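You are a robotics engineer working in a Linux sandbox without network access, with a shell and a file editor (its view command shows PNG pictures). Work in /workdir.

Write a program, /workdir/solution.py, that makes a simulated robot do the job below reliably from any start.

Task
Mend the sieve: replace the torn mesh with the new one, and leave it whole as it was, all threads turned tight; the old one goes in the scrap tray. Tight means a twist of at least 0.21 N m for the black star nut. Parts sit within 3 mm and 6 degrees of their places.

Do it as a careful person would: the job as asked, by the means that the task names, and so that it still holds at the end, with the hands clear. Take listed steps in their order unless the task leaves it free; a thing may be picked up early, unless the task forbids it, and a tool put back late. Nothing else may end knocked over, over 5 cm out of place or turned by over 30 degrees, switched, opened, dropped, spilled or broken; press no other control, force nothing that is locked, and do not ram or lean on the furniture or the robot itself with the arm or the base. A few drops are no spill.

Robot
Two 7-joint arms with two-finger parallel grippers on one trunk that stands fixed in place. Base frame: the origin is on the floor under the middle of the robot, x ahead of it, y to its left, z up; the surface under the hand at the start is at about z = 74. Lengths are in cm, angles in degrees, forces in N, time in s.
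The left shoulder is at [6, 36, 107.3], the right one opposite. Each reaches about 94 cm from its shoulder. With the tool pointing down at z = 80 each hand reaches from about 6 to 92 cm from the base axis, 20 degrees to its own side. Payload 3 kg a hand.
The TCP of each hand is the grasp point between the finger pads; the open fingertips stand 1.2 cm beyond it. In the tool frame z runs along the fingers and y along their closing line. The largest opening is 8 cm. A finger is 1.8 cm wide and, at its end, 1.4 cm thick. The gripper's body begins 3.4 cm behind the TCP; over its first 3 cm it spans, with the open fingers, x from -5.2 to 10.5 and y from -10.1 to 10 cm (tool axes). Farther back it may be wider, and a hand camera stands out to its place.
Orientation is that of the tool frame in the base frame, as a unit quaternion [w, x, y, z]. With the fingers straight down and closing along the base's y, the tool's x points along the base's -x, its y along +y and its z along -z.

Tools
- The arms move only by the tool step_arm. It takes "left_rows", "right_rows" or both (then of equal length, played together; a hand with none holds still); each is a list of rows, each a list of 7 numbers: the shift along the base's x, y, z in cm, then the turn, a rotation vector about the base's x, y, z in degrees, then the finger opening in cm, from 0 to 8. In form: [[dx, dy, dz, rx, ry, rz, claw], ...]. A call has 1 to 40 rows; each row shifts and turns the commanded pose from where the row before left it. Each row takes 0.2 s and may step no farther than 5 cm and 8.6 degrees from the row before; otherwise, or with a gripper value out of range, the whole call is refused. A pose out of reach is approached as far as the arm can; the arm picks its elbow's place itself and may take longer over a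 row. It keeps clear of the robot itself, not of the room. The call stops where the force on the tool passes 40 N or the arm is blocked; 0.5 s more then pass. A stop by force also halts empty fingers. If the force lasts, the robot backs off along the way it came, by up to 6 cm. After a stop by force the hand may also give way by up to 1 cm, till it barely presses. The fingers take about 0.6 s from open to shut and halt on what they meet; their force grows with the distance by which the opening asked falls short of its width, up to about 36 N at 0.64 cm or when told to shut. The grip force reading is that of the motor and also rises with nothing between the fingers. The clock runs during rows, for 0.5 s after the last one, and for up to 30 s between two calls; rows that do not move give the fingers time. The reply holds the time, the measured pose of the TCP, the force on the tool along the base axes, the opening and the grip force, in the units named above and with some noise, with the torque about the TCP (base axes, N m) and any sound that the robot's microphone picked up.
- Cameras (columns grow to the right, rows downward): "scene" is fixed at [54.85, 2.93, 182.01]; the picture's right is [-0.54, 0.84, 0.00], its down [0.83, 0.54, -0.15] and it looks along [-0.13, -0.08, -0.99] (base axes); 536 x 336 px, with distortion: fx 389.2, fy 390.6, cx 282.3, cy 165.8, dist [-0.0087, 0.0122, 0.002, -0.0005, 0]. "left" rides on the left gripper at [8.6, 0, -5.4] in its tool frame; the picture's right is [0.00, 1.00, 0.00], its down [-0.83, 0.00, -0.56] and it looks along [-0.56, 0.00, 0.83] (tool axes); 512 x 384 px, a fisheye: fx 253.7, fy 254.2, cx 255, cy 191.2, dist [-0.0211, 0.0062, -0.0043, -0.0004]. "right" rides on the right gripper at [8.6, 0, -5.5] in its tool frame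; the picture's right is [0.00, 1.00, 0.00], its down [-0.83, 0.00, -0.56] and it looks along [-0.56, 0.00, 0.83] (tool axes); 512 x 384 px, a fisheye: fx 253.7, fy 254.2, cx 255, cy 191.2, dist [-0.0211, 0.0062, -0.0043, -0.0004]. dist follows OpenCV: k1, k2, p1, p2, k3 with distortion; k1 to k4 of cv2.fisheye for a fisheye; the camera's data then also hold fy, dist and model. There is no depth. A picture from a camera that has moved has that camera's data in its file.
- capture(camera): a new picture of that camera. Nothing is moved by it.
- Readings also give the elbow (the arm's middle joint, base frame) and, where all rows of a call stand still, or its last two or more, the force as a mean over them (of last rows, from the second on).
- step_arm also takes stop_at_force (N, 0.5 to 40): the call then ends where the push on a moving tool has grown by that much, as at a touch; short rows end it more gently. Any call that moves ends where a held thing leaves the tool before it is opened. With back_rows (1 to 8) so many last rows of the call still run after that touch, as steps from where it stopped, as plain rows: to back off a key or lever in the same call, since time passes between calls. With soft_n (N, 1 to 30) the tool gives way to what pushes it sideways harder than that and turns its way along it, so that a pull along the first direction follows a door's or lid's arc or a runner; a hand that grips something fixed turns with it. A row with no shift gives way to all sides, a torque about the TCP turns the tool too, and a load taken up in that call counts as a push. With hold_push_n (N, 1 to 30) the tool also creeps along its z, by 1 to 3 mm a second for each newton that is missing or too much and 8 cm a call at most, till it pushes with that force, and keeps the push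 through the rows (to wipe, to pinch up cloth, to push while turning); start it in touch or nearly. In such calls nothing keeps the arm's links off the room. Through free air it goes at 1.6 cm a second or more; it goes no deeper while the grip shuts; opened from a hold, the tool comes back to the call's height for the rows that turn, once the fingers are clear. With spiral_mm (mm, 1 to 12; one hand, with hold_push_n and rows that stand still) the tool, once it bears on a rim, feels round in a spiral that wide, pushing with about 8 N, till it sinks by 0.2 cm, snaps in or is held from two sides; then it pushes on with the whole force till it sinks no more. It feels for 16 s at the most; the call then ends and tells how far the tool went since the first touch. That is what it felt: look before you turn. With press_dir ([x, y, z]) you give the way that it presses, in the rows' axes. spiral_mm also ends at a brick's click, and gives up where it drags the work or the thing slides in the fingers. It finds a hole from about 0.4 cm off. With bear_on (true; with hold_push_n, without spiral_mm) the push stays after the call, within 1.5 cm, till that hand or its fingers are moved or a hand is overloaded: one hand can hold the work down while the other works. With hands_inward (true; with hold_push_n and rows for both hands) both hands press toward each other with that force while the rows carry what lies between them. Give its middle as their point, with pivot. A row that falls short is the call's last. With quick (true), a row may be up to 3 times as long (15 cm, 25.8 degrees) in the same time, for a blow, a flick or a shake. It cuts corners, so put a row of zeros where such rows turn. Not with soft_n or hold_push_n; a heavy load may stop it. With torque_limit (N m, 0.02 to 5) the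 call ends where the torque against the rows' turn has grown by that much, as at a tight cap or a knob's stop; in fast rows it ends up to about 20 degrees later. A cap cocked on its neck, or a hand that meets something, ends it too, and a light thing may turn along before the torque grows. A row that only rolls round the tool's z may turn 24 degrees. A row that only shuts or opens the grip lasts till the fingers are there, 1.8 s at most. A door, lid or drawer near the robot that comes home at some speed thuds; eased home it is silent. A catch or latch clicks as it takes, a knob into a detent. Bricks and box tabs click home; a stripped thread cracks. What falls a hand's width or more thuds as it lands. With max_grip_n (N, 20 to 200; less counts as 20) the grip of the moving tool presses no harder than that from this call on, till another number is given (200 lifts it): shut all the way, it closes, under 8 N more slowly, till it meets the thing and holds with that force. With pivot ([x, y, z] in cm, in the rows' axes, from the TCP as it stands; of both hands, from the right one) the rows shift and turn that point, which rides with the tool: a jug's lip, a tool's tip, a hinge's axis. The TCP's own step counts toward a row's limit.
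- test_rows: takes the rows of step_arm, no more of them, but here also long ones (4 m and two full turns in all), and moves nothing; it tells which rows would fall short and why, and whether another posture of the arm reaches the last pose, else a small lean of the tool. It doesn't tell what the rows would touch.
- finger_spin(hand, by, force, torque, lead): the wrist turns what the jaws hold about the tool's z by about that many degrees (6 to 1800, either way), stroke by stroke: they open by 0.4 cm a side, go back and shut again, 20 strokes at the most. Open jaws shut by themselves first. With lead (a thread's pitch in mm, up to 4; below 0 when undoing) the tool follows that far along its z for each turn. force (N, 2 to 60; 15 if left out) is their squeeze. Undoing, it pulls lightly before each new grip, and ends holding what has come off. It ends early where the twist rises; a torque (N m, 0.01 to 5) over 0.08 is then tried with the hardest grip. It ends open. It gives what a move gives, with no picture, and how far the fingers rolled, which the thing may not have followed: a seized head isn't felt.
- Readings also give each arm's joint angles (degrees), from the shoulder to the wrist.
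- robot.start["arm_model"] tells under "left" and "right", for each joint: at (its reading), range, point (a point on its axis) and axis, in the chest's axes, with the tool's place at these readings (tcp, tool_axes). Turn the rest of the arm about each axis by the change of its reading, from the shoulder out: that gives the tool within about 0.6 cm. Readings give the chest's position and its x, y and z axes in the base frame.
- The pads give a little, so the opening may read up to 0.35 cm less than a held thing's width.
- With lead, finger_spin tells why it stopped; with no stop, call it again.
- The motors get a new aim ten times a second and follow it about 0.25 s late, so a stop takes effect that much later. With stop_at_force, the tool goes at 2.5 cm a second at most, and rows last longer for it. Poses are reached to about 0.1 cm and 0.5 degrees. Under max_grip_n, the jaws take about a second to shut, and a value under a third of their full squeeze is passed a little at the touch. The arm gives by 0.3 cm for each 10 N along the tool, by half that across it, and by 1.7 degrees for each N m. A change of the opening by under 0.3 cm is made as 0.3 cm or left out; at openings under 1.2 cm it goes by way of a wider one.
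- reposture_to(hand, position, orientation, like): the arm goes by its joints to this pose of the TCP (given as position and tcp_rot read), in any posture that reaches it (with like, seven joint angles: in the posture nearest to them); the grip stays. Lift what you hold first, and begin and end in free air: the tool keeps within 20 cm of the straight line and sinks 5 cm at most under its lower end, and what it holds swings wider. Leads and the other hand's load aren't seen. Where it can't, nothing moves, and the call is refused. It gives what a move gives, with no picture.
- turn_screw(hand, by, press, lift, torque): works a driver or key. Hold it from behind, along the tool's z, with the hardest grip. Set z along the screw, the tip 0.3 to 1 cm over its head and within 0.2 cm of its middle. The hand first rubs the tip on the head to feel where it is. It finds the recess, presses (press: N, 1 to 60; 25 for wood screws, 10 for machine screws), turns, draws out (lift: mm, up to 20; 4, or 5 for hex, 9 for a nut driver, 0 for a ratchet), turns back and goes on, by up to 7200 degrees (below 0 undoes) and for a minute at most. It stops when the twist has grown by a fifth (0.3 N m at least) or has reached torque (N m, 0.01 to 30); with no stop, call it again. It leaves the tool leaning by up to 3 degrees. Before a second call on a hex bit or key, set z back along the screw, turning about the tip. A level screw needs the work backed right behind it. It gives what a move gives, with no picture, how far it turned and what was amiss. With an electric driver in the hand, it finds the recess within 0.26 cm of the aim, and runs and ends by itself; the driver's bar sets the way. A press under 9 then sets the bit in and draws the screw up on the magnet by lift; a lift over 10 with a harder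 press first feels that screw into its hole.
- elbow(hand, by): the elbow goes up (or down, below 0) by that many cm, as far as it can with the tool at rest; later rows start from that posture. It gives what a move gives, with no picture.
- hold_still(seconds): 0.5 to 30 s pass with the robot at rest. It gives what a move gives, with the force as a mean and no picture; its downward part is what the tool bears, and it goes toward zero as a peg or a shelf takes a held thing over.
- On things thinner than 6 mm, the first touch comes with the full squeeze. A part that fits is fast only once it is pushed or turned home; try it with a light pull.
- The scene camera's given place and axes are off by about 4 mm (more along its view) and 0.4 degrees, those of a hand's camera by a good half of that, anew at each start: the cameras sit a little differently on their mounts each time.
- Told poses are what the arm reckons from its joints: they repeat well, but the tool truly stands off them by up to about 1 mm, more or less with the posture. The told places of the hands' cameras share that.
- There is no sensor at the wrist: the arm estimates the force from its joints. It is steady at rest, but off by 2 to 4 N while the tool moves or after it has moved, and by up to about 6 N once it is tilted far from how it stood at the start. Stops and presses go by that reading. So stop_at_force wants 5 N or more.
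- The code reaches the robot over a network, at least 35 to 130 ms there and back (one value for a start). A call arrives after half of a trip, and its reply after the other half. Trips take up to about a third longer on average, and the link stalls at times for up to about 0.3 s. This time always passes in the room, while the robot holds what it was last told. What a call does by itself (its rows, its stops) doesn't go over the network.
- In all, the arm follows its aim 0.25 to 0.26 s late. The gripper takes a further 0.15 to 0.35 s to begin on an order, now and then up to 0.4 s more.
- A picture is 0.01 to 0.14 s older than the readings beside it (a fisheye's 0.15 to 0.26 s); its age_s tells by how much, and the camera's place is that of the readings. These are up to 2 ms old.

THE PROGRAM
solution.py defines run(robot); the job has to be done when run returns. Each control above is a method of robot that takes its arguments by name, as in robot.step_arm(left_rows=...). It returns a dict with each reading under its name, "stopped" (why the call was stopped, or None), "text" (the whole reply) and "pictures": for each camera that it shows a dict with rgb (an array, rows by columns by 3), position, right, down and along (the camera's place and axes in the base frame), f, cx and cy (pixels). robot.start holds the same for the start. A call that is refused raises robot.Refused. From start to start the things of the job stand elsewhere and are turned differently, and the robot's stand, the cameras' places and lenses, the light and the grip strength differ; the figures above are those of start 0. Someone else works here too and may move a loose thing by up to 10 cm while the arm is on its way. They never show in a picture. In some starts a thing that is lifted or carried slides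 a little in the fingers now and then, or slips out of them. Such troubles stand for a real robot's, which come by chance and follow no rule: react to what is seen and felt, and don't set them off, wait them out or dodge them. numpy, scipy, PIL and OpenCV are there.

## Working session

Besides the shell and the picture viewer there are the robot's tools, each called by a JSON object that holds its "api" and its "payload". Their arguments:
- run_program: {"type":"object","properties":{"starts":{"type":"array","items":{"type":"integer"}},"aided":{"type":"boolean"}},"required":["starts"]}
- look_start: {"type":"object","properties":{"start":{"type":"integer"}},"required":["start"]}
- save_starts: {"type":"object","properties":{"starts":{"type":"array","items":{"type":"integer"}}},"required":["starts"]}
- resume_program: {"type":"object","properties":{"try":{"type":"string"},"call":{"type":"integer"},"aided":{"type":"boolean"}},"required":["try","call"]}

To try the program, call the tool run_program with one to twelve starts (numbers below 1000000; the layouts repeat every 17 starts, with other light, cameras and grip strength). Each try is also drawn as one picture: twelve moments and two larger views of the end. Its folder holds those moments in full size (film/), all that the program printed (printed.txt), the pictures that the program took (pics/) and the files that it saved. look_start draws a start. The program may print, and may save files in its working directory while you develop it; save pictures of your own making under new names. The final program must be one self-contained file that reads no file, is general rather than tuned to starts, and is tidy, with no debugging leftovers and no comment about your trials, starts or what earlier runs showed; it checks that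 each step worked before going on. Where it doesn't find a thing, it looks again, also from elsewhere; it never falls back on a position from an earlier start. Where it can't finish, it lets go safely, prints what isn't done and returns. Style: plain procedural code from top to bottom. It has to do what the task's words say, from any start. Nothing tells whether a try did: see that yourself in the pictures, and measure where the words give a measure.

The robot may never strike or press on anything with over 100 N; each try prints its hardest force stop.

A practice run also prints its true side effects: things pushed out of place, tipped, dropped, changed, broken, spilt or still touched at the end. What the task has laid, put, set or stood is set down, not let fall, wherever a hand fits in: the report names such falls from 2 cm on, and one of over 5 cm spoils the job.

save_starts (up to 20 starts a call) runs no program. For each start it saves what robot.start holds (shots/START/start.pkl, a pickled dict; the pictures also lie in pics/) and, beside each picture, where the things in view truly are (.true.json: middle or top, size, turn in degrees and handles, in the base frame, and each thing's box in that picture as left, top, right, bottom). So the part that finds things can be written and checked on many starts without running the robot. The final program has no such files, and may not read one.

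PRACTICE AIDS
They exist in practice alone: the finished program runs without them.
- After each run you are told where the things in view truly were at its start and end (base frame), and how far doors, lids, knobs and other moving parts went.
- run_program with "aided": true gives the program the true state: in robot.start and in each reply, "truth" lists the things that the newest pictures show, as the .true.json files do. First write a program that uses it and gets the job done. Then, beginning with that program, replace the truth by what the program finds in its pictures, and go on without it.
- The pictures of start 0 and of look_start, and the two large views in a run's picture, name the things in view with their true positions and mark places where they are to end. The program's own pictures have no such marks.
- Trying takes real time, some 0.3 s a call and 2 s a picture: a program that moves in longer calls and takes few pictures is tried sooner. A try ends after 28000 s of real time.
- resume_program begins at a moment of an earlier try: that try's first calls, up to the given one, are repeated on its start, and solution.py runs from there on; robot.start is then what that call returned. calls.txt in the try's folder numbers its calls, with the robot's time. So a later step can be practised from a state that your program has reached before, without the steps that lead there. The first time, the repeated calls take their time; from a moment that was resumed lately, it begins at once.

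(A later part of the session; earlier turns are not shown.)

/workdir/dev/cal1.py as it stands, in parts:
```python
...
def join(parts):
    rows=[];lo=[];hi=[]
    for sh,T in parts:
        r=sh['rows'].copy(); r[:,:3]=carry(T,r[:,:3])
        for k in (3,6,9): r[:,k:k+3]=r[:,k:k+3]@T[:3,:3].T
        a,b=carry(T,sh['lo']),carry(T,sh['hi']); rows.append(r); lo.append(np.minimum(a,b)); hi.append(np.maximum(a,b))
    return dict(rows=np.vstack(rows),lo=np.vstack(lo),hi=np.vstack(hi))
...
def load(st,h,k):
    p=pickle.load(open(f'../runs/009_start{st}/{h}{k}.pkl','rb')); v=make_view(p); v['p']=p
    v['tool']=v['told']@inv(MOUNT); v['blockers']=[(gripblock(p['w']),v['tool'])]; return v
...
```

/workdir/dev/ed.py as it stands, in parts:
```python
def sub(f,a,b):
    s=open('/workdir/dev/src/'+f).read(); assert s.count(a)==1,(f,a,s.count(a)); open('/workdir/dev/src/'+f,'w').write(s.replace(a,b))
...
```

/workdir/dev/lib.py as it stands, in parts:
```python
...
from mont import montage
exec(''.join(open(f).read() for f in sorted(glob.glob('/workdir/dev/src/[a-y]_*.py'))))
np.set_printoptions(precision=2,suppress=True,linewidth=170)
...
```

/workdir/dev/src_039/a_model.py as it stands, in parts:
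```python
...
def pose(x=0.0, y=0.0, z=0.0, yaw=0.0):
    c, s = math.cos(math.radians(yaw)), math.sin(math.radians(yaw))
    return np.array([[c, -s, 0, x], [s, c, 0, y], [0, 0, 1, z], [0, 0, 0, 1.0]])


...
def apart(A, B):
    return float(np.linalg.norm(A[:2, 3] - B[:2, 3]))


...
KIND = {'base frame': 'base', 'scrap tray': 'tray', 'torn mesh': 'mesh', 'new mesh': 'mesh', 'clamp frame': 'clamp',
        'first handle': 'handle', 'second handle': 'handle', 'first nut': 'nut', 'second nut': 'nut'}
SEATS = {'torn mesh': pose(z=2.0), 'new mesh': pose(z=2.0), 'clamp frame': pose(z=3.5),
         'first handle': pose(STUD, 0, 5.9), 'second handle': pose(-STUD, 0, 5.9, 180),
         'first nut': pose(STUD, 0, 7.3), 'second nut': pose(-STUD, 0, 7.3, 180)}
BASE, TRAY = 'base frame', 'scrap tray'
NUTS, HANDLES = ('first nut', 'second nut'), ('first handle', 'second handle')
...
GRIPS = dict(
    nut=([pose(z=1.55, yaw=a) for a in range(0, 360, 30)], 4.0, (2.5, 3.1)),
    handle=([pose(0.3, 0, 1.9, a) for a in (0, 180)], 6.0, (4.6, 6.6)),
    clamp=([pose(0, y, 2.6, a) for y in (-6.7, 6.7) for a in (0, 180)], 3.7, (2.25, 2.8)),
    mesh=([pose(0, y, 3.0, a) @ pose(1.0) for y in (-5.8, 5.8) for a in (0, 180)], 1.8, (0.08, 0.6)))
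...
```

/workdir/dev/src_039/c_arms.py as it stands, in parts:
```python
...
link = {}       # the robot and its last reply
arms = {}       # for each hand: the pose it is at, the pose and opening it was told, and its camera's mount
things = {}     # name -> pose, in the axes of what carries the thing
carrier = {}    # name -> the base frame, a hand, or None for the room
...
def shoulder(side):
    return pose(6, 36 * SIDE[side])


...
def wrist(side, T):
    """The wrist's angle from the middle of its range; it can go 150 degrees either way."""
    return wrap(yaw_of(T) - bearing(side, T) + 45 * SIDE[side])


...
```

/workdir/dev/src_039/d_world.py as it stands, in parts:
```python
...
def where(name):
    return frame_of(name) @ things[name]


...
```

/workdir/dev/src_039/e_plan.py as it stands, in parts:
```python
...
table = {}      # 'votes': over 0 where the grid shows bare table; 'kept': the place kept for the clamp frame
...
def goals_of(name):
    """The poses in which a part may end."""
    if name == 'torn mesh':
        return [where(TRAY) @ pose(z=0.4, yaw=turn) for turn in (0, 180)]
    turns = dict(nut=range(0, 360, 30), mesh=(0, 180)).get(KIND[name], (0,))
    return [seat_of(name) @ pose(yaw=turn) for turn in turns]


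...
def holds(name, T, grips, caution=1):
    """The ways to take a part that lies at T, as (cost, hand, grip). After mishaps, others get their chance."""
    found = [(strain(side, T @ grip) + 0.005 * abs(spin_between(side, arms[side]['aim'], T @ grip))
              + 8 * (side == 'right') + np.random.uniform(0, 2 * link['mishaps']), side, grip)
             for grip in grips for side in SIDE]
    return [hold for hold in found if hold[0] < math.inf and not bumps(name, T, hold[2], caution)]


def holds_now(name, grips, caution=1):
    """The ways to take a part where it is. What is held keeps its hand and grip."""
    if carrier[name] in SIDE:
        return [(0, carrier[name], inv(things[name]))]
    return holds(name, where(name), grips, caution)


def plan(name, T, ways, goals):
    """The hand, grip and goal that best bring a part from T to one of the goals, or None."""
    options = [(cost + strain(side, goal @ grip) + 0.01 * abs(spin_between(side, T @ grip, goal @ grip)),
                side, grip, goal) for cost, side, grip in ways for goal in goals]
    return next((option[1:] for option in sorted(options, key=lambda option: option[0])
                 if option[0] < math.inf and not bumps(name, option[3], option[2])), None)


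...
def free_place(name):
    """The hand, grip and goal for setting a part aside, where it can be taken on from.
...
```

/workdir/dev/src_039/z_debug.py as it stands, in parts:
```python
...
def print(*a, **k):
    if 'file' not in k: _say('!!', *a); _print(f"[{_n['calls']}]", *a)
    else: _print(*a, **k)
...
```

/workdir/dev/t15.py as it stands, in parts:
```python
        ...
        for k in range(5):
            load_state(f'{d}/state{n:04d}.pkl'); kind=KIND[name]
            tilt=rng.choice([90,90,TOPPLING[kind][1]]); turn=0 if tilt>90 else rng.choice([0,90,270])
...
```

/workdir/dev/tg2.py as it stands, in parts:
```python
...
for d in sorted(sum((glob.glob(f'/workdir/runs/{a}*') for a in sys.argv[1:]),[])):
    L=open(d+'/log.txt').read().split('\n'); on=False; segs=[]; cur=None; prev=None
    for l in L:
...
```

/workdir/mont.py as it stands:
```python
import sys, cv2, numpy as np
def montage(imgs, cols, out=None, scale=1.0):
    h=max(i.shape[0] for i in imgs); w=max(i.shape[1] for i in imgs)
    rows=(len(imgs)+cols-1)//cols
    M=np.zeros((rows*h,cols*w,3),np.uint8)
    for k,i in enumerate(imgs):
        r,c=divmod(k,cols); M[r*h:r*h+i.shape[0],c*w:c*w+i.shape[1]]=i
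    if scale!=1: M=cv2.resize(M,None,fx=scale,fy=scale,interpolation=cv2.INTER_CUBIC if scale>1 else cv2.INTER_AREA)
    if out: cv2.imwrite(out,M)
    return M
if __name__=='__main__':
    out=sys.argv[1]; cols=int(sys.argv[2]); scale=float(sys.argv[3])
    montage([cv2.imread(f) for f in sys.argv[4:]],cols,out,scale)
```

View /workdir/runs/042_start1025/film.png

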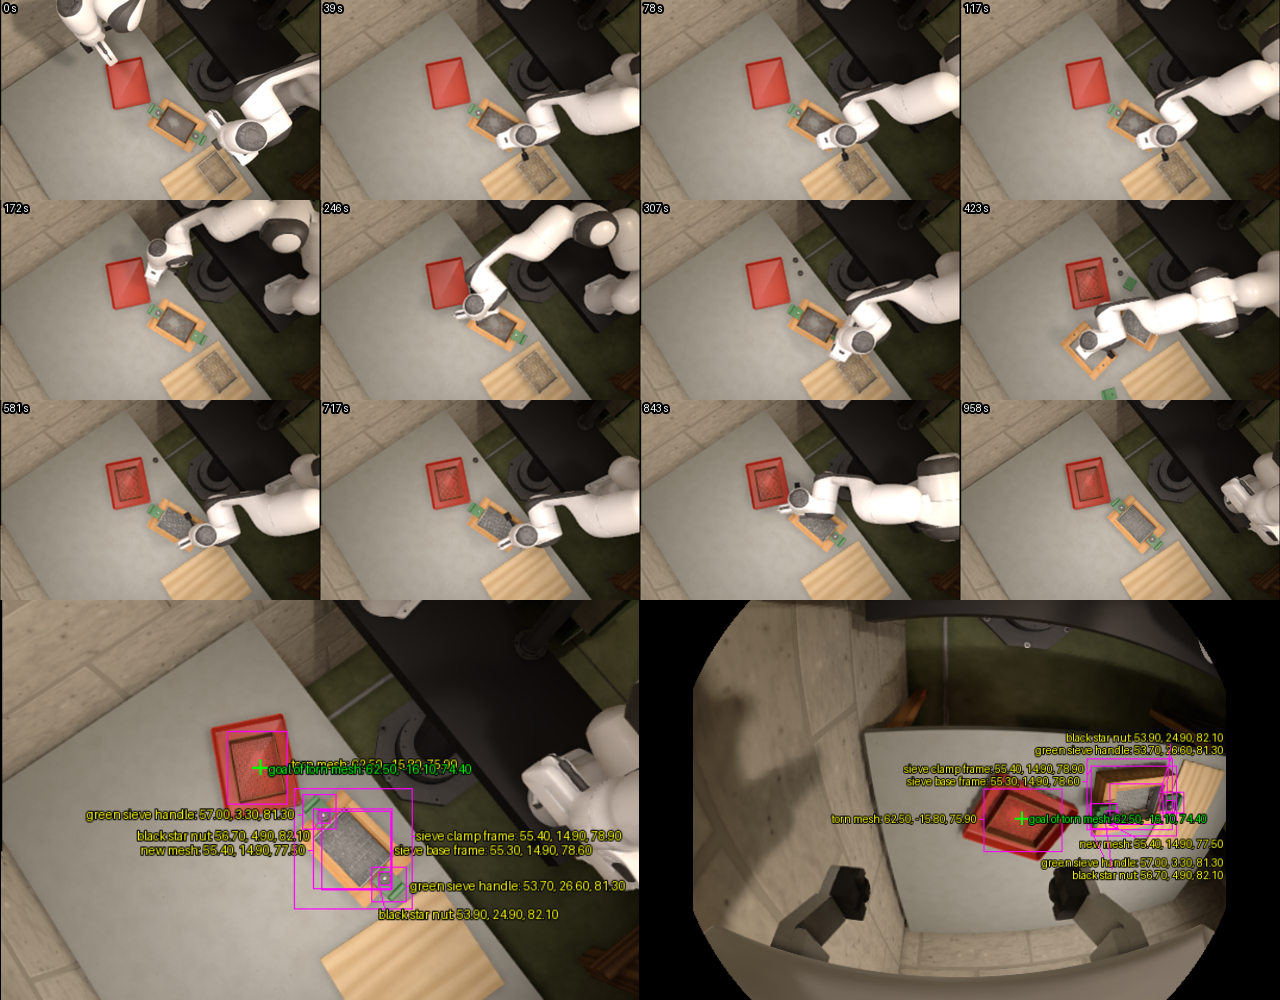

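View /workdir/runs/042_start1030/film.png

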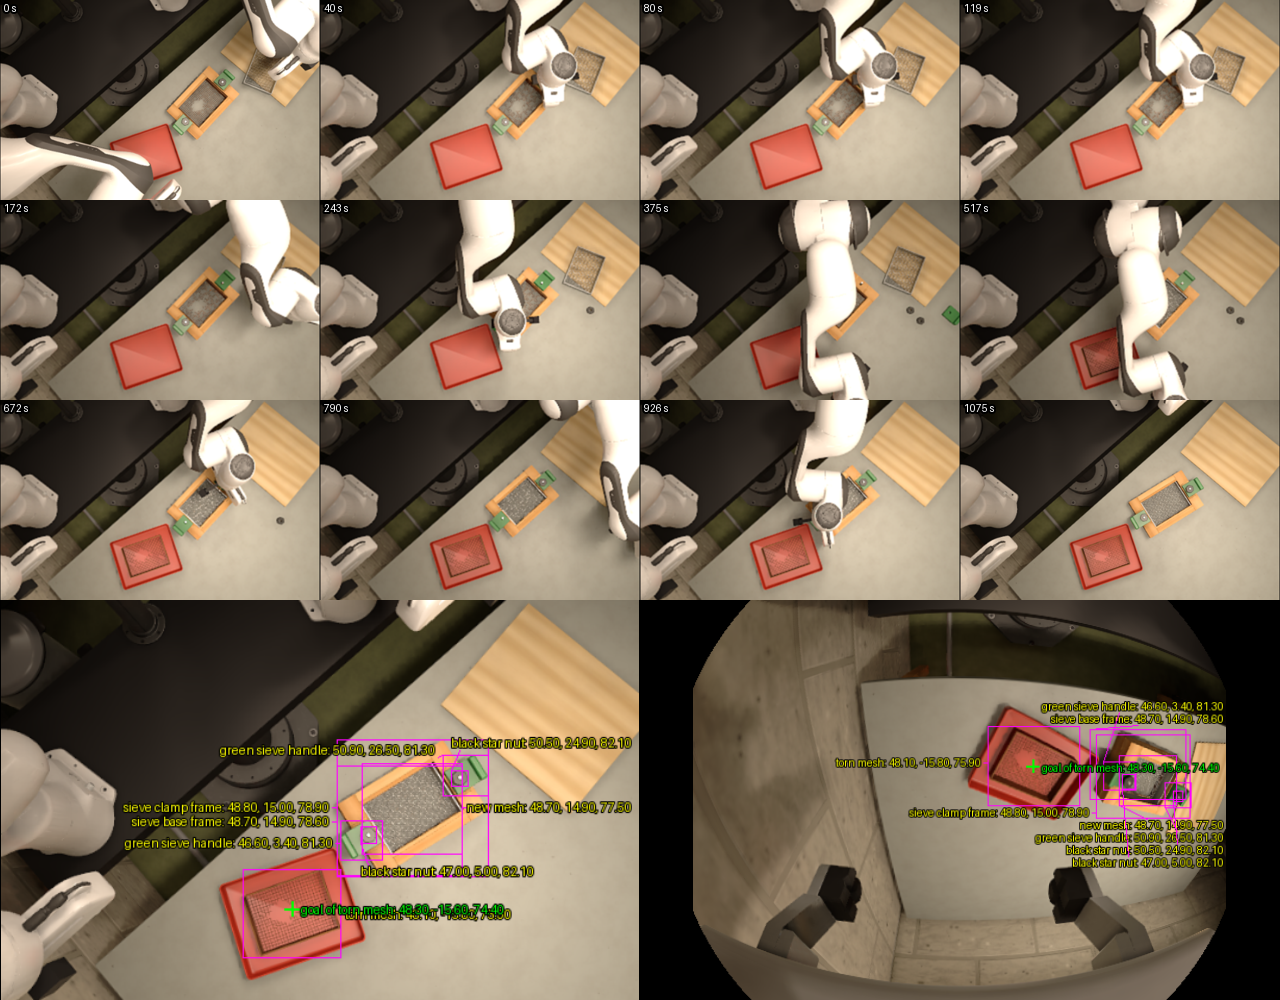

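```bash
cd /workdir; python - <<'E'
L=[l.split() for l in open('runs/042_start1025/calls.txt')]
t0=0; out=[]
for l in L:
    t=float(l[1]); out.append(f"{l[0]}{l[3][0]}{t-t0:.1f}"); t0=t
for i in range(340,712,20): print(L[i][1],' '.join(out[i:i+20]))
E
ls runs/042_start1025/pics | wc -l; ls runs/042_start1025/pics | tail -5
```

```text
502.1 341s1.9 342s3.0 343s0.7 344c0.5 345s0.9 346c0.5 347s1.0 348s1.2 349c0.4 350s1.1 351c0.4 352s1.0 353c0.4 354s1.0 355s1.2 356c0.4 357s1.3 358s1.1 359s1.4 360c0.4
523.9 361s3.9 362c0.4 363s1.5 364s1.2 365s2.9 366s4.8 367c0.4 368s1.5 369s1.2 370s2.9 371s5.0 372c0.4 373s1.5 374s1.2 375s2.9 376s5.0 377c0.4 378s1.6 379s1.1 380s3.0
567.4 381s4.6 382c0.5 383s1.5 384s1.2 385s3.0 386s4.6 387c0.4 388s1.5 389s1.2 390s3.1 391s4.3 392c0.4 393s1.6 394s1.1 395s3.0 396s4.7 397c0.5 398s1.5 399s1.1 400s1.8
607.1 401s2.7 402c0.5 403s1.5 404s1.2 405s2.2 406c0.4 407s1.5 408s1.2 409s2.9 410s1.1 411s1.0 412r2.3 413s0.8 414s0.7 415c0.5 416s1.2 417c0.4 418s1.6 419s1.0 420s0.8
630.3 421c0.4 422s0.9 423c0.5 424s0.9 425c0.4 426s0.9 427c0.7 428s0.9 429c0.4 430s0.9 431c0.4 432s0.9 433c0.5 434s0.9 435c0.4 436s0.9 437c0.4 438s0.9 439c0.5 440s0.8
643.9 441c0.5 442s0.9 443c0.4 444s0.9 445c0.5 446s0.9 447c0.5 448s0.9 449c0.5 450s0.9 451c0.5 452s1.0 453c0.4 454s1.0 455c0.4 456s1.0 457c0.4 458s1.0 459c0.4 460s0.9
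657.8 461c0.5 462s0.8 463c0.5 464s0.9 465c0.5 466s0.9 467c0.4 468s0.9 469c0.5 470s0.8 471c0.5 472s0.9 473c0.5 474s0.9 475c0.4 476s1.2 477c0.4 478s1.1 479s4.5 480c0.5
676.5 481s1.6 482s1.1 483s3.6 484c0.4 485s1.6 486s1.0 487s0.8 488c0.4 489s1.0 490c0.4 491s1.0 492c0.4 493s1.0 494c0.5 495s0.9 496c0.5 497s0.9 498c0.5 499s1.0 500c0.4
694.9 501s1.0 502c0.4 503s0.9 504c0.5 505s0.9 506s4.2 507c0.4 508s1.6 509s1.2 510s0.7 511c0.4 512s1.3 513s1.5 514s1.0 515s1.9 516c0.5 517s1.5 518s1.2 519s2.3 520c0.5
719.3 521s1.5 522s1.5 523s0.8 524c0.4 525s0.9 526c0.5 527s0.9 528c0.5 529s0.9 530s1.5 531s1.0 532s2.6 533s0.9 534c0.4 535s1.8 536c0.4 537s2.2 538s1.1 539s2.0 540s3.2
743.6 541s0.8 542c0.4 543s1.2 544c0.5 545s0.9 546s2.0 547c0.4 548s1.1 549s1.6 550s1.1 551c0.6 552s2.7 553c0.5 554s1.5 555s1.2 556s2.9 557s4.8 558c0.4 559s1.7 560s1.1
773.2 561s3.0 562s4.5 563c0.5 564s1.5 565s1.2 566s3.0 567s5.1 568c0.5 569s1.6 570s1.1 571s3.0 572s4.6 573c0.4 574s1.6 575s1.2 576s3.0 577s5.2 578c0.5 579s1.6 580s1.1
817.4 581s3.0 582s4.8 583c0.5 584s1.6 585s1.2 586s2.9 587s4.7 588c0.4 589s1.7 590s1.1 591s2.0 592s2.9 593c0.5 594s1.6 595s1.0 596s2.3 597c0.5 598s1.6 599s1.0 600s3.0
853.7 601s1.0 602s0.9 603r2.3 604s0.8 605s0.9 606c0.4 607s1.1 608c0.5 609s1.5 610s1.2 611s0.7 612c0.5 613s0.9 614c0.5 615s0.8 616c0.5 617s0.9 618c0.7 619s1.0 620c0.4
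871.1 621s0.9 622c0.5 623s1.0 624c0.4 625s1.0 626c0.4 627s0.9 628c0.4 629s0.9 630c0.5 631s0.9 632c0.4 633s0.9 634c0.5 635s1.0 636c0.4 637s0.9 638c0.5 639s0.9 640c0.5
884.9 641s0.9 642c0.4 643s0.9 644c0.5 645s0.9 646c0.4 647s0.9 648c0.5 649s0.9 650c0.5 651s0.9 652c0.4 653s1.0 654c0.4 655s1.0 656c0.4 657s1.0 658c0.4 659s1.0 660c0.4
899.5 661s1.8 662c0.4 663s1.0 664c0.4 665s1.0 666c0.4 667s1.0 668c0.4 669s1.0 670c0.4 671s1.0 672s4.7 673c0.5 674s1.6 675s1.2 676s3.2 677c0.4 678s1.6 679s1.2 680s2.5
923.9 681c0.5 682s1.5 683s1.1 684s2.6 685c0.4 686s1.6 687s1.0 688s0.7 689c0.5 690s0.9 691c0.4 692s0.9 693c0.5 694s0.9 695c0.5 696s0.9 697c0.4 698s0.9 699c0.5 700s0.9
942.6 701s1.6 702s0.9 703s0.8 704s3.7 705s0.8 706c0.5 707s2.1 708s0.9 709c0.4 710s1.5 711r2.8 712s0.7
422
754_left.png
761_left.json
761_left.png
764_left.json
764_left.png
```

```bash
cd /workdir; cat > solution.py <<'E'
def run(robot):
    print(robot.start['text'])
    for c in ('left','scene'):
        robot.capture(camera=c)
    print(robot.hold_still(seconds=1)['text'])
E
```

```text
(no output)
```

{"api": "resume_program", "payload": {"try": "042_start1025", "call": 512}}

```text
start 1025: the program ran to its end; ended at 709 s after 3 calls; force stops 1, the hardest at 40 N; side effects: sieve nut0 is still touched; picture: runs/043_start1025/film.png
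truly, at the start (base frame, cm): sieve base frame middle [55.5, 15.3, 78.6], turned -68.0 degrees; new mesh middle [53.3, 44.3, 76.4], turned -89.0 degrees; sieve clamp frame middle [55.5, 15.3, 78.9], turned -68.0 degrees; green sieve handle middle [51.2, 26.2, 81.3], turned 112.0 degrees; green sieve handle middle [59.8, 4.4, 81.3], turned -68.0 degrees; black star nut middle [51.8, 24.7, 82.1], turned -68.0 degrees; black star nut middle [59.2, 5.9, 82.1], turned -68.0 degrees; torn mesh middle [55.5, 15.3, 77.5], turned -68.0 degrees; scrap tray top [62.5, -16.1, 74.4], turned -114.0 degrees; scrap tray middle [62.5, -16.1, 75.7], turned -114.0 degrees; mesh board middle [61.3, 46.6, 75.1], turned -94.0 degrees
truly, at the end (base frame, cm): sieve base frame middle [55.2, 15.2, 78.6], turned -70.0 degrees; new mesh middle [55.3, 15.2, 77.5], turned -70.0 degrees; sieve clamp frame middle [55.3, 15.2, 78.9], turned -70.0 degrees; green sieve handle middle [51.2, 26.3, 81.3], turned 110.0 degrees; green sieve handle middle [59.4, 4.2, 81.3], turned -70.0 degrees; black star nut middle [51.7, 24.7, 82.1], turned -170.0 degrees; black star nut middle [44.0, -17.9, 74.8], turned -124.0 degrees; torn mesh middle [62.5, -15.8, 75.9], turned -114.0 degrees; scrap tray top [62.5, -16.1, 74.4], turned -114.0 degrees; mesh board middle [61.3, 46.6, 75.1], turned -94.0 degrees; scrap tray middle [62.5, -16.1, 75.7], turned -114.0 degrees
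t: 707.4
left_position: [51.74, 24.67, 82.96]
left_tcp_rot: [0.0, -0.631, 0.775, -0.001]
left_force: [-3.3, 1.4, 6.9]
left_wrist_torque: [-0.27, 0.3, -0.11]
left_gripper_width: 2.72
left_grip_force: 37.1
left_joint angles: [-9.8, 15.7, 21.6, 142.5, -14.1, 23.4, 102.3]
left_elbow: [22.2, 35.7, 135.7]
right_position: [31.0, -31.99, 120.04]
right_tcp_rot: [-0.003, 0.0, 1.0, 0.002]
right_force: [1.6, -1.9, 2.4]
right_wrist_torque: [-0.25, 0.26, -0.09]
right_gripper_width: 7.99
right_grip_force: 0.0
right_joint angles: [8.3, -56.1, 0.4, 145.0, 0.5, 91.4, 8.5]
right_elbow: [-15.4, -39.11, 131.79]
left joints allow a turn about the tool's z of: [350.0, -20.0]
chest position: [-0.0, -0.01, 107.3]
chest axes: [[1.0, 0.0, 0.0], [0.0, 1.0, 0.0], [0.0, 0.0, 1.0]]
stops so far: 1, the hardest at 40 N
stopped in row 1 (left hand): the force on the tool passed its limit at 40 N (the readings are from after the stop); the commanded pose is now the measured one
t: 709.0
left_position: [51.74, 24.68, 82.96]
left_tcp_rot: [0.0, -0.631, 0.775, -0.001]
left_force: [0.1, 0.8, -0.2]
left_mean force: [-0.49, 1.01, 1.55]
left_wrist_torque: [-0.23, -0.62, -0.06]
left_gripper_width: 2.72
left_grip_force: 36.9
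left_joint angles: [-9.8, 15.7, 21.5, 142.5, -14.1, 23.4, 102.3]
left_elbow: [22.2, 35.7, 135.7]
right_position: [30.99, -31.99, 120.04]
right_tcp_rot: [-0.003, 0.0, 1.0, 0.002]
right_force: [1.2, -2.1, 2.4]
right_mean force: [1.2, -2.05, 2.42]
right_wrist_torque: [-0.23, 0.22, -0.09]
right_gripper_width: 7.99
right_grip_force: 0.1
right_joint angles: [8.3, -56.1, 0.4, 145.0, 0.5, 91.4, 8.5]
right_elbow: [-15.4, -39.11, 131.79]
chest position: [-0.01, -0.01, 107.3]
chest axes: [[1.0, 0.0, 0.0], [0.0, 1.0, 0.0], [0.0, 0.0, 1.0]]
stops so far: 1, the hardest at 40 N
```

```bash
cd /workdir; ./mk.sh final; cmp solution.py dev/final_042.py && echo same; cat dev/src/e_plan.py
```

```text
1664 solution.py
same
# ---------------------------------------------------------------- choosing grips and places

GRID = lattice(range(25, 106), range(-42, 76), TABLE)
GRID_ROWS = 81
table = {}      # 'votes': over 0 where the grid shows bare table; 'kept': the place kept for the clamp frame


def survey(views):
    """Notes where these pictures show bare table. A near view counts more than a far one."""
    votes = np.zeros(len(GRID))
    for view in views:
        uv = project(view, GRID)
        light, red, yellow = sample(view['tint'], uv).T
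        ray = GRID - view['T'][:3, 3]
        steep = (ray[:, 2] / np.linalg.norm(ray, axis=1)) ** 2
        bare = (light > 0.35) & (red > -0.15) & (red < 0.08) & (yellow < 0.085)
        seen = (steep > 0.15) & in_picture(view, uv, 8) & ~hidden(view, GRID, others())
        votes += seen * steep * np.where(bare, 1, -1)
    table['votes'] = np.where(votes == 0, table.get('votes', 0), votes)


def seat_of(name):
    """Where a part belongs on the sieve; a nut is first put where it rides on its thread."""
    return where(BASE) @ pose(z=RIDE * (KIND[name] == 'nut')) @ SEATS[name]


def goals_of(name):
    """The poses in which a part may end."""
    if name == 'torn mesh':
        return [where(TRAY) @ pose(z=0.4, yaw=turn) for turn in (0, 180)]
    turns = dict(nut=range(0, 360, 30), mesh=(0, 180)).get(KIND[name], (0,))
    return [seat_of(name) @ pose(yaw=turn) for turn in turns]


def opening_for(name, grip):
    lengthwise = KIND[name] == 'handle' and abs(grip[0, 1]) > 0.7
    return GRIPS[KIND[name]][1] + 1.6 * lengthwise


def bumps(name, T, grip, caution=1):
    """Whether the hand, with this grip on a thing at T, meets the table or another thing, open or as it closes."""
    if KIND[name] != 'nut' and np.linalg.norm(T[:3, 3] - seat_of(name)[:3, 3]) < 1.0 and tilt_of(grip) < 3:
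        return False
    hand, opening = T @ grip, opening_for(name, grip)
    swept = [(-1.1, 1.1, y - 0.8, y + 0.8, -1.0, 3.4) for y in (0.2 - opening / 2, opening / 2 - 0.2)]
    body = gripper_shape(opening, swept + BODY)
    room = caution * np.array([[0.2, 0.2, 0]] * 8 + [[1, 1, 0.3]] * len(BODY))
    lo, hi = body['lo'] - room, body['hi'] + room
    corners = np.vstack([lattice((a[0], b[0]), (a[1], b[1]), a[2]) for a, b in zip(body['lo'], body['hi'])])
    return carry(hand, corners)[:, 2].min() < TABLE - 0.3 * (tilt_of(hand) > 25) or any(
        within(carry(inv(hand) @ P, np.r_[part['rows'][:, :3], part['face']]), lo, hi).any()
        for part, P in others(name) if apart(P, hand) < 32 + 0.3 * tilt_of(hand))


def strain(side, T):
    """How awkward a pose is for an arm; infinite beyond its range.

    A hand that leans far needs a stretched arm, and it may not lean back, as that lowers the forearm.
    """
    joint, tilt = T @ pose(z=HAND), tilt_of(T)
    reach, angle, y = apart(shoulder(side), joint), abs(wrist(side, T)) + 0.6 * max(0.0, tilt - 10), joint[1, 3]
    nearest = max(50, apart(shoulder(side), T) - 4) if tilt > 40 else 42 if tilt > 25 else 28
    if not nearest < reach < REACH - 4 * (tilt > 25) or not -40 < y < 72 or angle > 150 or tilt > 60:
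        return math.inf
    cost = 0.05 * max(0.0, reach - 66) ** 2 + 0.1 * max(0.0, angle - 110) + max(0.0, -30 - y, y - 62) + 0.5 * tilt
    cost += 2 * max(0.0, 20 - apart(joint, resting(OTHER[side])))
    return cost + 50 * sum(apart(T, B) < 10 and np.linalg.norm(gap(T, B)[3:]) < 40 for B in arms[side]['missed'])


def spare_grips(name, T):
    """Further grips, mostly with a leaning hand, for a part that lies too far out or too near another thing."""
    kind = KIND[name]
    if kind not in PINCHES:
        return [nudged(grip @ pose(z=0.2), [0, 0, 0, *lean, 0]) for grip in GRIPS[kind][0] for angle in (10, 16, 22)
                for lean in ((0, angle), (0, -angle), (np.sign(inv(grip)[1, 3]) * angle, 0))]
    grips = []
    for line in PINCHES[kind]:
        x, y, z = (T @ line)[2, :3]
        grips += [line @ tipped(math.degrees(math.atan2(x, z)) + lean) @ pose(z=back) for back in (0.7, 1.2)
                  for lean in (0, 12, -12, 22, -22, 32, -32) if abs(y) < 0.7]
    return [grip for grip in grips if carry(inv(grip), SHAPES[kind]['rows'][:, :3])[:, 2].max() < 3]


def lie_of(name, T):
    """How a part at T rests: its tilt, and the turns about its z that lying() may take for it."""
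    kind, tilt, turn = KIND[name], tilt_of(T), math.degrees(math.atan2(-T[2, 1], T[2, 0]))
    if kind not in TOPPLING or tilt < 45:
        return 0, []
    if tilt > 135:
        return TOPPLING[kind][1], range(0, 360, 45) if kind == 'nut' else [0]
    return 90, [turn if kind == 'nut' else 90 * round(turn / 90)]


def toppled_grips(kind, tilt, turn):
    """The upright grips on a part that lies so, along the line that it has to be rolled about."""
    return [pose(*TOPPLING[kind][0], -turn) @ tipped(tilt) @ pose(z=0.9, yaw=yaw) for yaw in (0, 180)]


def holds(name, T, grips, caution=1):
    """The ways to take a part that lies at T, as (cost, hand, grip). After mishaps, others get their chance."""
    found = [(strain(side, T @ grip) + 0.005 * abs(spin_between(side, arms[side]['aim'], T @ grip))
              + 8 * (side == 'right') + np.random.uniform(0, 2 * link['mishaps']), side, grip)
             for grip in grips for side in SIDE]
    return [hold for hold in found if hold[0] < math.inf and not bumps(name, T, hold[2], caution)]


def holds_now(name, grips, caution=1):
    """The ways to take a part where it is. What is held keeps its hand and grip."""
    if carrier[name] in SIDE:
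        return [(0, carrier[name], inv(things[name]))]
    return holds(name, where(name), grips, caution)


def plan(name, T, ways, goals):
    """The hand, grip and goal that best bring a part from T to one of the goals, or None."""
    options = [(cost + strain(side, goal @ grip) + 0.01 * abs(spin_between(side, T @ grip, goal @ grip)),
                side, grip, goal) for cost, side, grip in ways for goal in goals]
    return next((option[1:] for option in sorted(options, key=lambda option: option[0])
                 if option[0] < math.inf and not bumps(name, option[3], option[2])), None)


def elbow_room(name):
    """For each point of the grid, how far the bare table reaches round it, with this thing left out."""
    free = cv2.medianBlur((table['votes'] > 0).reshape(GRID_ROWS, -1).astype(np.uint8), 3).ravel() > 0
    kept = [(SHAPES['clamp'], table['kept'])] if name != 'clamp frame' and 'kept' in table else []
    for part, T in others(name) + kept:
        free &= ~within(carry(inv(T), GRID)[:, :2], part['lo'].min(0)[:2] - 0.5, part['hi'].max(0)[:2] + 0.5)
    return cv2.distanceTransform(np.pad(free.reshape(GRID_ROWS, -1), 1).astype(np.uint8), cv2.DIST_L2, 5)[1:-1, 1:-1]


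def room_round(name, T, room):
    part = SHAPES[KIND[name]]
    i, j = np.rint(carry(T, np.r_[part['rows'][:, :3], part['face']]) - GRID[0]).astype(int).T[:2]
    return room[np.clip(i, 0, room.shape[0] - 1), np.clip(j, 0, room.shape[1] - 1)].min()


def places(name, side, lie):
    """Yields places on the bare table, the handiest first, each as the poses in which a part can lie there."""
    room, now = elbow_room(name), where(name)
    half = min(SHAPES[KIND[name]]['hi'].max(0)[:2])
    reach = np.linalg.norm(GRID[:, :2] - shoulder(side)[:2, 3], axis=1)
    from_sieve = np.linalg.norm(np.maximum(abs(carry(inv(where(BASE)), GRID))[:, :2] - (15, 8), 0), axis=1)
    cost = 0.15 * np.linalg.norm(GRID[:, :2] - now[:2, 3], axis=1) + np.maximum(0, abs(reach - 57) - 11)
    cost += 1.5 * np.maximum(0, 13 - from_sieve)        # the gripper's body needs room beside the sieve
    cost += 0.7 * np.maximum(0, abs(GRID[:, 1] - 15) - 42)      # and furniture stands at the table's ends
    ranked = sorted((cost[i] + more, margin, i) for margin, more in ((5, 0), (3.5, 3), (2.5, 9), (1.5, 25))
                    for i in np.flatnonzero((reach < REACH + half) & (room.ravel() > margin + half))[::2])
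    for _, margin, i in ranked:
        goals = [pose(*GRID[i], yaw_of(now) + turn) @ lie for turn in range(0, 360, 15 if half > 5 else 45)]
        yield [goal for goal in goals if room_round(name, goal, room) > margin]


def place_for(name, ways, lie, suits=None):
    """The hand, grip and goal for setting a part on the bare table in this lie, or None."""
    T = where(name)
    ways = [way for way in sorted(ways, key=lambda way: way[0])
            if tilt_of(lie @ way[2]) < 60 and not bumps(name, raised(lie, TABLE), way[2])][:16]
    for side in dict.fromkeys(way[1] for way in ways):
        for goals in islice((goals for goals in places(name, side, lie) if plan(name, T, ways, goals)), 100):
            choice = plan(name, T, ways, [goal for goal in goals if not suits or suits(goal)])
            if choice:
                return choice
    return None


def free_place(name):
    """The hand, grip and goal for setting a part aside, where it can be taken on from.

    One that has toppled is rolled over if it can be. Else it is laid flat or, at worst, left as it hangs.
    """
    kind, T = KIND[name], where(name)
    tilt, turns = lie_of(name, T)
    grips = [grip for turn in turns for grip in toppled_grips(kind, tilt, turn)] or GRIPS[kind][0]
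    lean, end = ROLLS.get((kind, tilt), (0, 0))
    rolls = [place_for(name, [(0, side, grip)], lying(kind, end, turn))
             for turn in turns for grip in toppled_grips(kind, tilt + lean, turn) for side in SIDE]

    def onward(P):
        if not tilt:
            return plan(name, P, holds(name, P, grips), goals_of(name))
        found = [(cost + strain(side, roll[2] @ grip), roll) for roll in rolls if roll
                 for cost, side, grip in holds(name, P, [roll[1]]) if side == roll[0]]
        return min(found, key=lambda option: option[0], default=(0, None))[1]

    roll = tilt and carrier[name] not in SIDE and onward(T)
    if roll:
        return roll
    spare = spare_grips(name, T)
    ways = holds_now(name, grips) or holds_now(name, spare) or holds_now(name, grips + spare, -1)
    if not ways:
        raise GiveUp(f'the {name} lies where it cannot be gripped')
    choice = (place_for(name, ways, lying(kind, tilt, turns[0]) if tilt else pose(), onward)
              or place_for(name, ways, pose(*-T[:2, 3], -lowest(kind, T)) @ T))
    if not choice:
        raise GiveUp(f'there is no room for the {name}')
    return choice
```

View /workdir/runs/042_start1034/film.png

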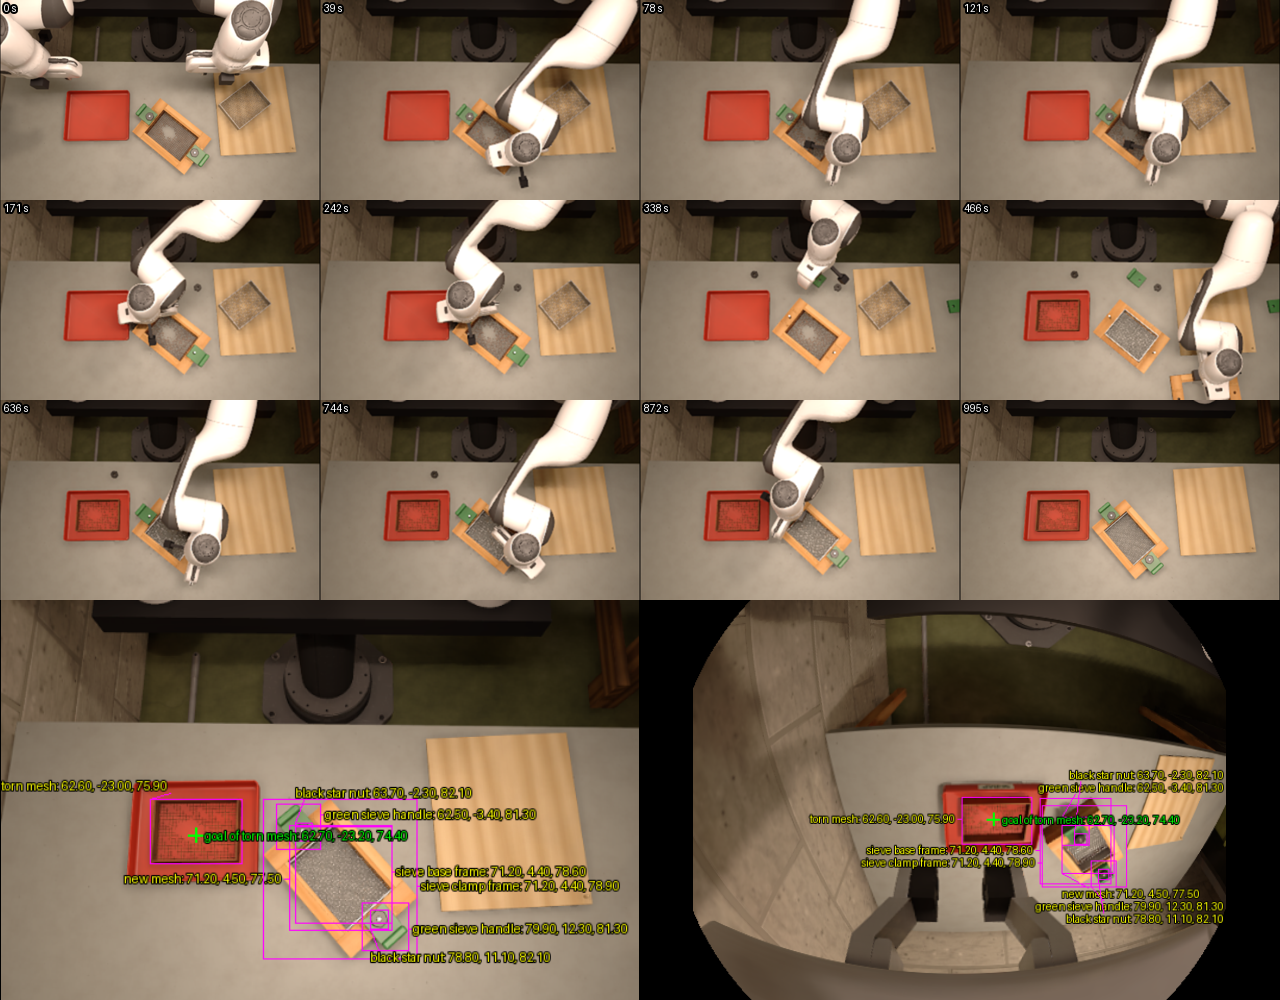

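```bash
cd /workdir; cat dev/lib.py | head -40; cat > dev/t25.py <<'E'
import glob,pickle,sys
src=''.join(open(f).read() for f in sorted(glob.glob('/workdir/dev/src/[a-y]_*.py')))
exec(src)
for d in sorted(glob.glob('/workdir/runs/039*')):
    for l in open(d+'/log.txt'):
        if 'STEP put_on' in l and any(k in l for k in ('clamp','handle','nut')):
            n=int(l[1:l.index('|')]); name=l.split('put_on ')[1].strip()
            s=pickle.load(open(f'{d}/state{n:04d}.pkl','rb'))
            for store,new in zip((arms,things,carrier,lost,table,turned,tight),s): store.clear(); store.update(new)
            link.update(mishaps=0)
            T=where(name); c=plan(name,T,holds_now(name,GRIPS[KIND[name]][0]),goals_of(name))
            if not c: print(d[-4:],name,'NONE',T[:2,3].round(1)); continue
            side,grip,goal=c
            r=apart(shoulder(side),T@grip)
            if r>72 or 'clamp' in name: print(d[-4:],name,T[:2,3].round(1),side,'reach %.1f wrist %.0f | goal reach %.1f wrist %.0f'%(r,wrist(side,T@grip),apart(shoulder(side),goal@grip),wrist(side,goal@grip)))
E
python dev/t25.py
```

```text
import pickle, json, sys, time, glob, os
sys.path.insert(0,'/workdir')
from mont import montage
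exec(''.join(open(f).read() for f in sorted(glob.glob('/workdir/dev/src/[a-y]_*.py'))))
np.set_printoptions(precision=2,suppress=True,linewidth=170)
def draw(rgb,view,items,s=2,crop=None,gain=1.3):
    im=cv2.resize((255*(np.asarray(rgb)[:,:,::-1]/255)**(1/gain)).astype(np.uint8),None,fx=s,fy=s,interpolation=cv2.INTER_CUBIC)
    for k,(sh,T) in enumerate(items):
        P,t=outline(view,sh,T,items[:k]+items[k+1:])
        if not len(P): continue
        uv,n,w,off=profiles(view,T,P,t,1)
        for p,ww in zip(uv,w.max(1)):
            cv2.circle(im,(int((p[0]+.5)*s*8-4),int((p[1]+.5)*s*8-4)),7,(255,255,0) if ww>0.15 else (255,0,255),-1,cv2.LINE_AA,3)
    if crop: im=im[int(crop[1]*s):int(crop[3]*s),int(crop[0]*s):int(crop[2]*s)]
    return im
def load_state(f):
    for store,new in zip((arms,things,carrier,lost,table,turned,tight),pickle.load(open(f,'rb'))): store.clear(); store.update(new)
    for a in arms.values(): a.setdefault('missed',[]); a.setdefault('stuck',False)
def pic_files(d): return sorted(f for f in glob.glob(d+'/pics/*.png') if not os.path.basename(f).startswith('000'))
def load_pic(d,n):
    """The view and state of call n of a run."""
    ss=sorted(glob.glob(d+'/s[0-9]*.pkl')); k=ss.index(f'{d}/s{n:04d}.pkl'); s=pickle.load(open(ss[k],'rb'))
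    f=[x for x in glob.glob(f'{d}/pics/*_{s["camera"]}.png') if int(os.path.basename(x).split('_')[0])==PICNO(d,n)][0]
    p=json.load(open(f[:-4]+'.json')); p['rgb']=cv2.imread(f)[:,:,::-1].copy()
    for store,new in ((arms,s['arms']),(things,s['things']),(carrier,s['carrier']),(lost,s['lost'])): store.clear(); store.update(new)
    for a in arms.values(): a.setdefault('missed',[]); a.setdefault('stuck',False)
    v=make_view(p,arms[s['camera']]['cast'] if s['camera'] in SIDE else None); v['T']=s['T']; v['rgb']=p['rgb']; v['truth']=s['truth']
    if s['camera'] in SIDE: v.update(side=s['camera'],blockers=[(gripper_shape(s['width']),arms[s['camera']]['at'])])
    return v
def PICNO(d,n):
    ss=sorted(glob.glob(d+'/s[0-9]*.pkl')); return int(os.path.basename(pic_files(d)[ss.index(f'{d}/s{n:04d}.pkl')]).split('_')[0])
def map_image(k=3):
    im=np.repeat((table['votes']>0).reshape(GRID_ROWS,-1,1),3,2).astype(np.uint8)*110+40; im=cv2.resize(im,None,fx=k,fy=k,interpolation=0)
    for n in things:
        for p in carry(where(n),SHAPES[KIND[n]]['rows'][:,:3]): cv2.circle(im,(int((p[1]+42.5)*k),int((p[0]-24.5)*k)),0,dict(nut=(0,0,0),handle=(0,255,0),tray=(0,0,255),mesh=(255,255,255)).get(KIND[n],(0,200,255)),-1)
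    return im
1012 clamp frame [86.1 13. ] left reach 77.9 wrist -7 | goal reach 56.9 wrist 2
1012 second handle [83.1 33.9] left reach 77.4 wrist 66 | goal reach 69.1 wrist 4
1013 clamp frame [69.  14.1] left reach 60.8 wrist -16 | goal reach 41.4 wrist -5
1013 first handle [78. 49.] left reach 73.5 wrist -139 | goal reach 41.8 wrist -22
1013 second handle [68.8 -5.8] left reach 75.7 wrist -5 | goal reach 53.4 wrist -1
1014 clamp frame [78.  24.9] left reach 67.2 wrist -11 | goal reach 48.3 wrist 2
1014 first handle [78. 48.] left reach 73.3 wrist -122 | goal reach 46.7 wrist -13
1014 second handle [69.  -6.1] left reach 76.0 wrist 56 | goal reach 60.6 wrist 4
1015 clamp frame [76.  18.9] left reach 66.3 wrist -14 | goal reach 49.4 wrist -1
1015 first handle [84.  38.9] left reach 78.4 wrist -123 | goal reach 48.5 wrist -15
1015 second handle [76.  -0.9] right reach 78.2 wrist 34 | goal reach 65.3 wrist 23
1016 clamp frame [ 88.1 -22.1] right reach 76.7 wrist 37 | goal reach 76.8 wrist -39
1016 second nut NONE [52. 21.]
1017 clamp frame [91. 34.] left reach 78.4 wrist -36 | goal reach 64.7 wrist -58
1018 clamp frame [83.9 20.1] left reach 74.4 wrist -3 | goal reach 55.2 wrist 7
1019 clamp frame [76.1  7.9] left reach 68.8 wrist -46 | goal reach 47.6 wrist -31
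1019 first handle [82.1 31. ] left reach 76.5 wrist -110 | goal reach 53.2 wrist -44
1019 second nut [ 67.  -10.1] left reach 76.5 wrist -94 | goal reach 55.2 wrist -89
1020 clamp frame [41.  6.] left reach 41.2 wrist 1 | goal reach 59.6 wrist -16
1020 first handle [82.1 40.9] left reach 76.5 wrist -139 | goal reach 61.4 wrist -28
1020 second handle [80.1 53. ] left reach 76.3 wrist 32 | goal reach 70.7 wrist -11
1021 clamp frame [80.1  7.9] left reach 72.5 wrist -45 | goal reach 50.7 wrist -41
1021 first handle [81.1 34.1] left reach 75.2 wrist -64 | goal reach 57.6 wrist -52
1022 clamp frame [85.  19.1] left reach 74.2 wrist -34 | goal reach 53.9 wrist -27
1023 clamp frame [84.9 24.1] left reach 73.7 wrist -21 | goal reach 55.6 wrist 8
```

```bash
cd /workdir; python - <<'E'
exec(open('dev/ed.py').read())
sub('e_plan.py','''        if not tilt:
            return plan(name, P, holds(name, P, grips), goals_of(name))
''','''        if not tilt:        # it has to be within reach even if it comes to rest a little farther out
            return all(plan(name, Q, holds(name, Q, grips), goals_of(name)) for Q in (pose(1.0) @ P, P))
''')
E
cat > dev/t26.py <<'E'
import glob,pickle,sys,time
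exec(''.join(open(f).read() for f in sorted(glob.glob(f'/workdir/dev/{sys.argv[1]}/[a-y]_*.py'))))
best={}
for d in sorted(glob.glob('/workdir/runs/0[23]*')):
    try: L=[l for l in open(d+'/log.txt') if 'STEP unscrew first' in l]
    except OSError: continue
    if L: best[int(d.split('start')[1])%17]=(d,int(L[0][1:L[0].index('|')]))
for k,(d,n) in sorted(best.items()):
    s=pickle.load(open(f'{d}/state{n:04d}.pkl','rb'))
    for store,new in zip((arms,things,carrier,lost,table,turned,tight),s): store.clear(); store.update(new)
    for a in arms.values(): a.setdefault('missed',[]); a.setdefault('stuck',False)
    link.update(mishaps=0); out=[]; t=time.time()
    table.pop('kept',None); table['kept']=free_place('clamp frame')[2]
    for name in (*NUTS,*HANDLES,'clamp frame'):
        side,grip,goal=free_place(name); things[name],carrier[name]=goal,None
    for name in ('clamp frame',*HANDLES,*NUTS):
        T=where(name); c=plan(name,T,holds_now(name,GRIPS[KIND[name]][0]),goals_of(name))
        out.append(f"{name[:1]+name.split()[1][0]} ({T[0,3]:.0f},{T[1,3]:.0f}) "+(f"{c[0][0]}{apart(shoulder(c[0]),T@c[1]):.1f}" if c else 'NONE'))
        things[name],carrier[name]=SEATS[name],BASE
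    print(k,d[14:],' | '.join(out),'%.0fs'%(time.time()-t),flush=True)
E
python dev/t26.py src_039 > /tmp/a.txt & python dev/t26.py src > /tmp/b.txt; wait; cat /tmp/a.txt; echo; cat /tmp/b.txt
```

```text
0 039_start1020 cf (41,6) l41.1 | fh (81,46) l76.0 | sh (79,57) l76.2 | fn (74,31) l68.2 | sn (81,34) l75.0 1s
1 039_start1021 cf (81,9) l73.0 | fh (43,27) l38.4 | sh (83,45) l77.8 | fn (40,-10) l57.2 | sn (80,35) l74.0 1s
2 039_start1022 cf (85,19) l74.2 | fh (46,10) l48.0 | sh (46,0) l54.0 | fn (47,-9) l60.9 | sn (48,-15) l66.1 1s
3 039_start1023 cf (82,23) l71.9 | fh (47,9) l49.2 | sh (53,-1) l59.9 | fn (46,0) l53.8 | sn (44,-6) l56.6 2s
4 037_start4 cf (77,10) l69.3 | fh (54,64) l55.7 | sh (65,64) l65.4 | fn (80,31) l74.2 | sn (80,40) l74.1 1s
5 037_start5 cf (81,11) l73.1 | fh (45,-3) l55.3 | sh (84,34) l78.3 | fn (47,-12) l63.1 | sn (45,-20) l68.2 2s
6 037_start6 cf (79,22) l69.3 | fh (82,44) l76.5 | sh (69,-9) l77.7 | fn (39,6) l44.6 | sn (37,-1) l48.3 3s
7 037_start7 cf (86,27) l75.3 | fh (46,-15) r45.0 | sh (83,47) l78.1 | fn (46,1) l53.2 | sn (48,-7) l60.1 2s
8 038_start8 cf (90,37) l77.3 | fh (47,16) l45.9 | sh (45,-20) l68.5 | fn (49,26) l44.1 | sn (48,-11) l63.0 2s
9 039_start1012 cf (86,13) l77.7 | fh (59,66) l61.0 | sh (83,34) l77.3 | fn (45,-3) l55.2 | sn (45,4) l50.4 2s
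10 039_start1013 cf (69,14) l60.7 | fh (79,43) l73.6 | sh (69,-6) l75.9 | fn (68,33) l62.1 | sn (74,33) l68.1 1s
11 039_start1014 cf (78,25) l67.1 | fh (78,48) l73.3 | sh (69,-6) l76.0 | fn (37,2) l46.0 | sn (37,-5) l51.4 2s
12 039_start1015 cf (75,18) l65.5 | fh (84,39) l78.4 | sh (76,-1) r78.2 | fn (44,-15) l63.6 | sn (44,-23) r40.2 2s
13 039_start1016 cf (88,-24) r76.2 | fh (51,64) l53.3 | sh (75,68) l76.2 | fn (56,28) l50.6 | sn (50,22) l46.2 2s
14 039_start1017 cf (91,32) l78.5 | fh (47,10) l48.8 | sh (46,-2) l55.5 | fn (52,16) l50.2 | sn (46,-12) l62.5 2s
15 039_start1018 cf (84,20) l74.4 | fh (47,7) l50.4 | sh (47,-16) l66.4 | fn (46,-1) l54.5 | sn (46,-9) l60.2 2s
16 039_start1019 cf (76,8) l68.7 | fh (82,31) l76.4 | sh (68,65) l68.7 | fn (41,-22) r37.7 | sn (67,-9) l75.8 2s

0 039_start1020 cf (41,6) l41.1 | fh (81,46) l76.0 | sh (79,57) l76.2 | fn (74,31) l68.2 | sn (81,34) l75.0 2s
1 039_start1021 cf (81,9) l73.0 | fh (43,27) l38.4 | sh (81,45) l75.8 | fn (40,-10) l57.2 | sn (80,35) l74.0 3s
2 039_start1022 cf (85,19) l74.2 | fh (46,10) l48.0 | sh (46,0) l54.0 | fn (47,-9) l60.9 | sn (48,-15) l66.1 2s
3 039_start1023 cf (82,23) l71.9 | fh (47,9) l49.2 | sh (53,-1) l59.9 | fn (46,0) l53.8 | sn (44,-6) l56.6 3s
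4 037_start4 cf (77,10) l69.3 | fh (54,64) l55.7 | sh (65,64) l65.4 | fn (80,31) l74.2 | sn (80,40) l74.1 1s
5 037_start5 cf (80,13) l72.4 | fh (45,-3) l55.3 | sh (62,67) l64.2 | fn (47,-12) l63.1 | sn (45,-20) l68.2 3s
6 037_start6 cf (79,22) l69.3 | fh (82,44) l76.5 | sh (69,-9) l77.7 | fn (39,6) l44.6 | sn (37,-1) l48.3 2s
7 037_start7 cf (86,27) l75.3 | fh (46,-15) r45.0 | sh (45,-25) l72.7 | fn (46,1) l53.2 | sn (48,-7) l60.1 4s
8 038_start8 cf (90,37) l77.3 | fh (47,16) l45.9 | sh (45,-20) l68.5 | fn (49,26) l44.1 | sn (48,-11) l63.0 3s
9 039_start1012 cf (84,13) l75.8 | fh (59,66) l61.0 | sh (83,34) l77.3 | fn (45,-3) l55.2 | sn (45,4) l50.4 2s
10 039_start1013 cf (69,14) l60.7 | fh (79,43) l73.6 | sh (69,-6) l75.9 | fn (68,33) l62.1 | sn (74,33) l68.1 2s
11 039_start1014 cf (78,25) l67.1 | fh (78,48) l73.3 | sh (69,-6) l76.0 | fn (37,2) l46.0 | sn (37,-5) l51.4 3s
12 039_start1015 cf (77,18) l67.4 | fh (45,-8) r48.1 | sh (76,-3) r77.3 | fn (44,-15) l63.6 | sn (44,-23) r40.2 2s
13 039_start1016 cf (88,-24) r76.2 | fh (51,64) l53.3 | sh (75,68) l76.2 | fn (56,28) l50.6 | sn (50,22) l46.2 2s
14 039_start1017 cf (89,31) l76.6 | fh (47,10) l48.8 | sh (46,-2) l55.5 | fn (52,16) l50.2 | sn (46,-12) l62.5 4s
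15 039_start1018 cf (84,20) l74.4 | fh (47,7) l50.4 | sh (47,-16) l66.4 | fn (46,-1) l54.5 | sn (46,-9) l60.2 2s
16 039_start1019 cf (76,8) l68.7 | fh (82,31) l76.4 | sh (68,65) l68.7 | fn (41,-22) r37.7 | sn (67,-9) l75.8 3s
```

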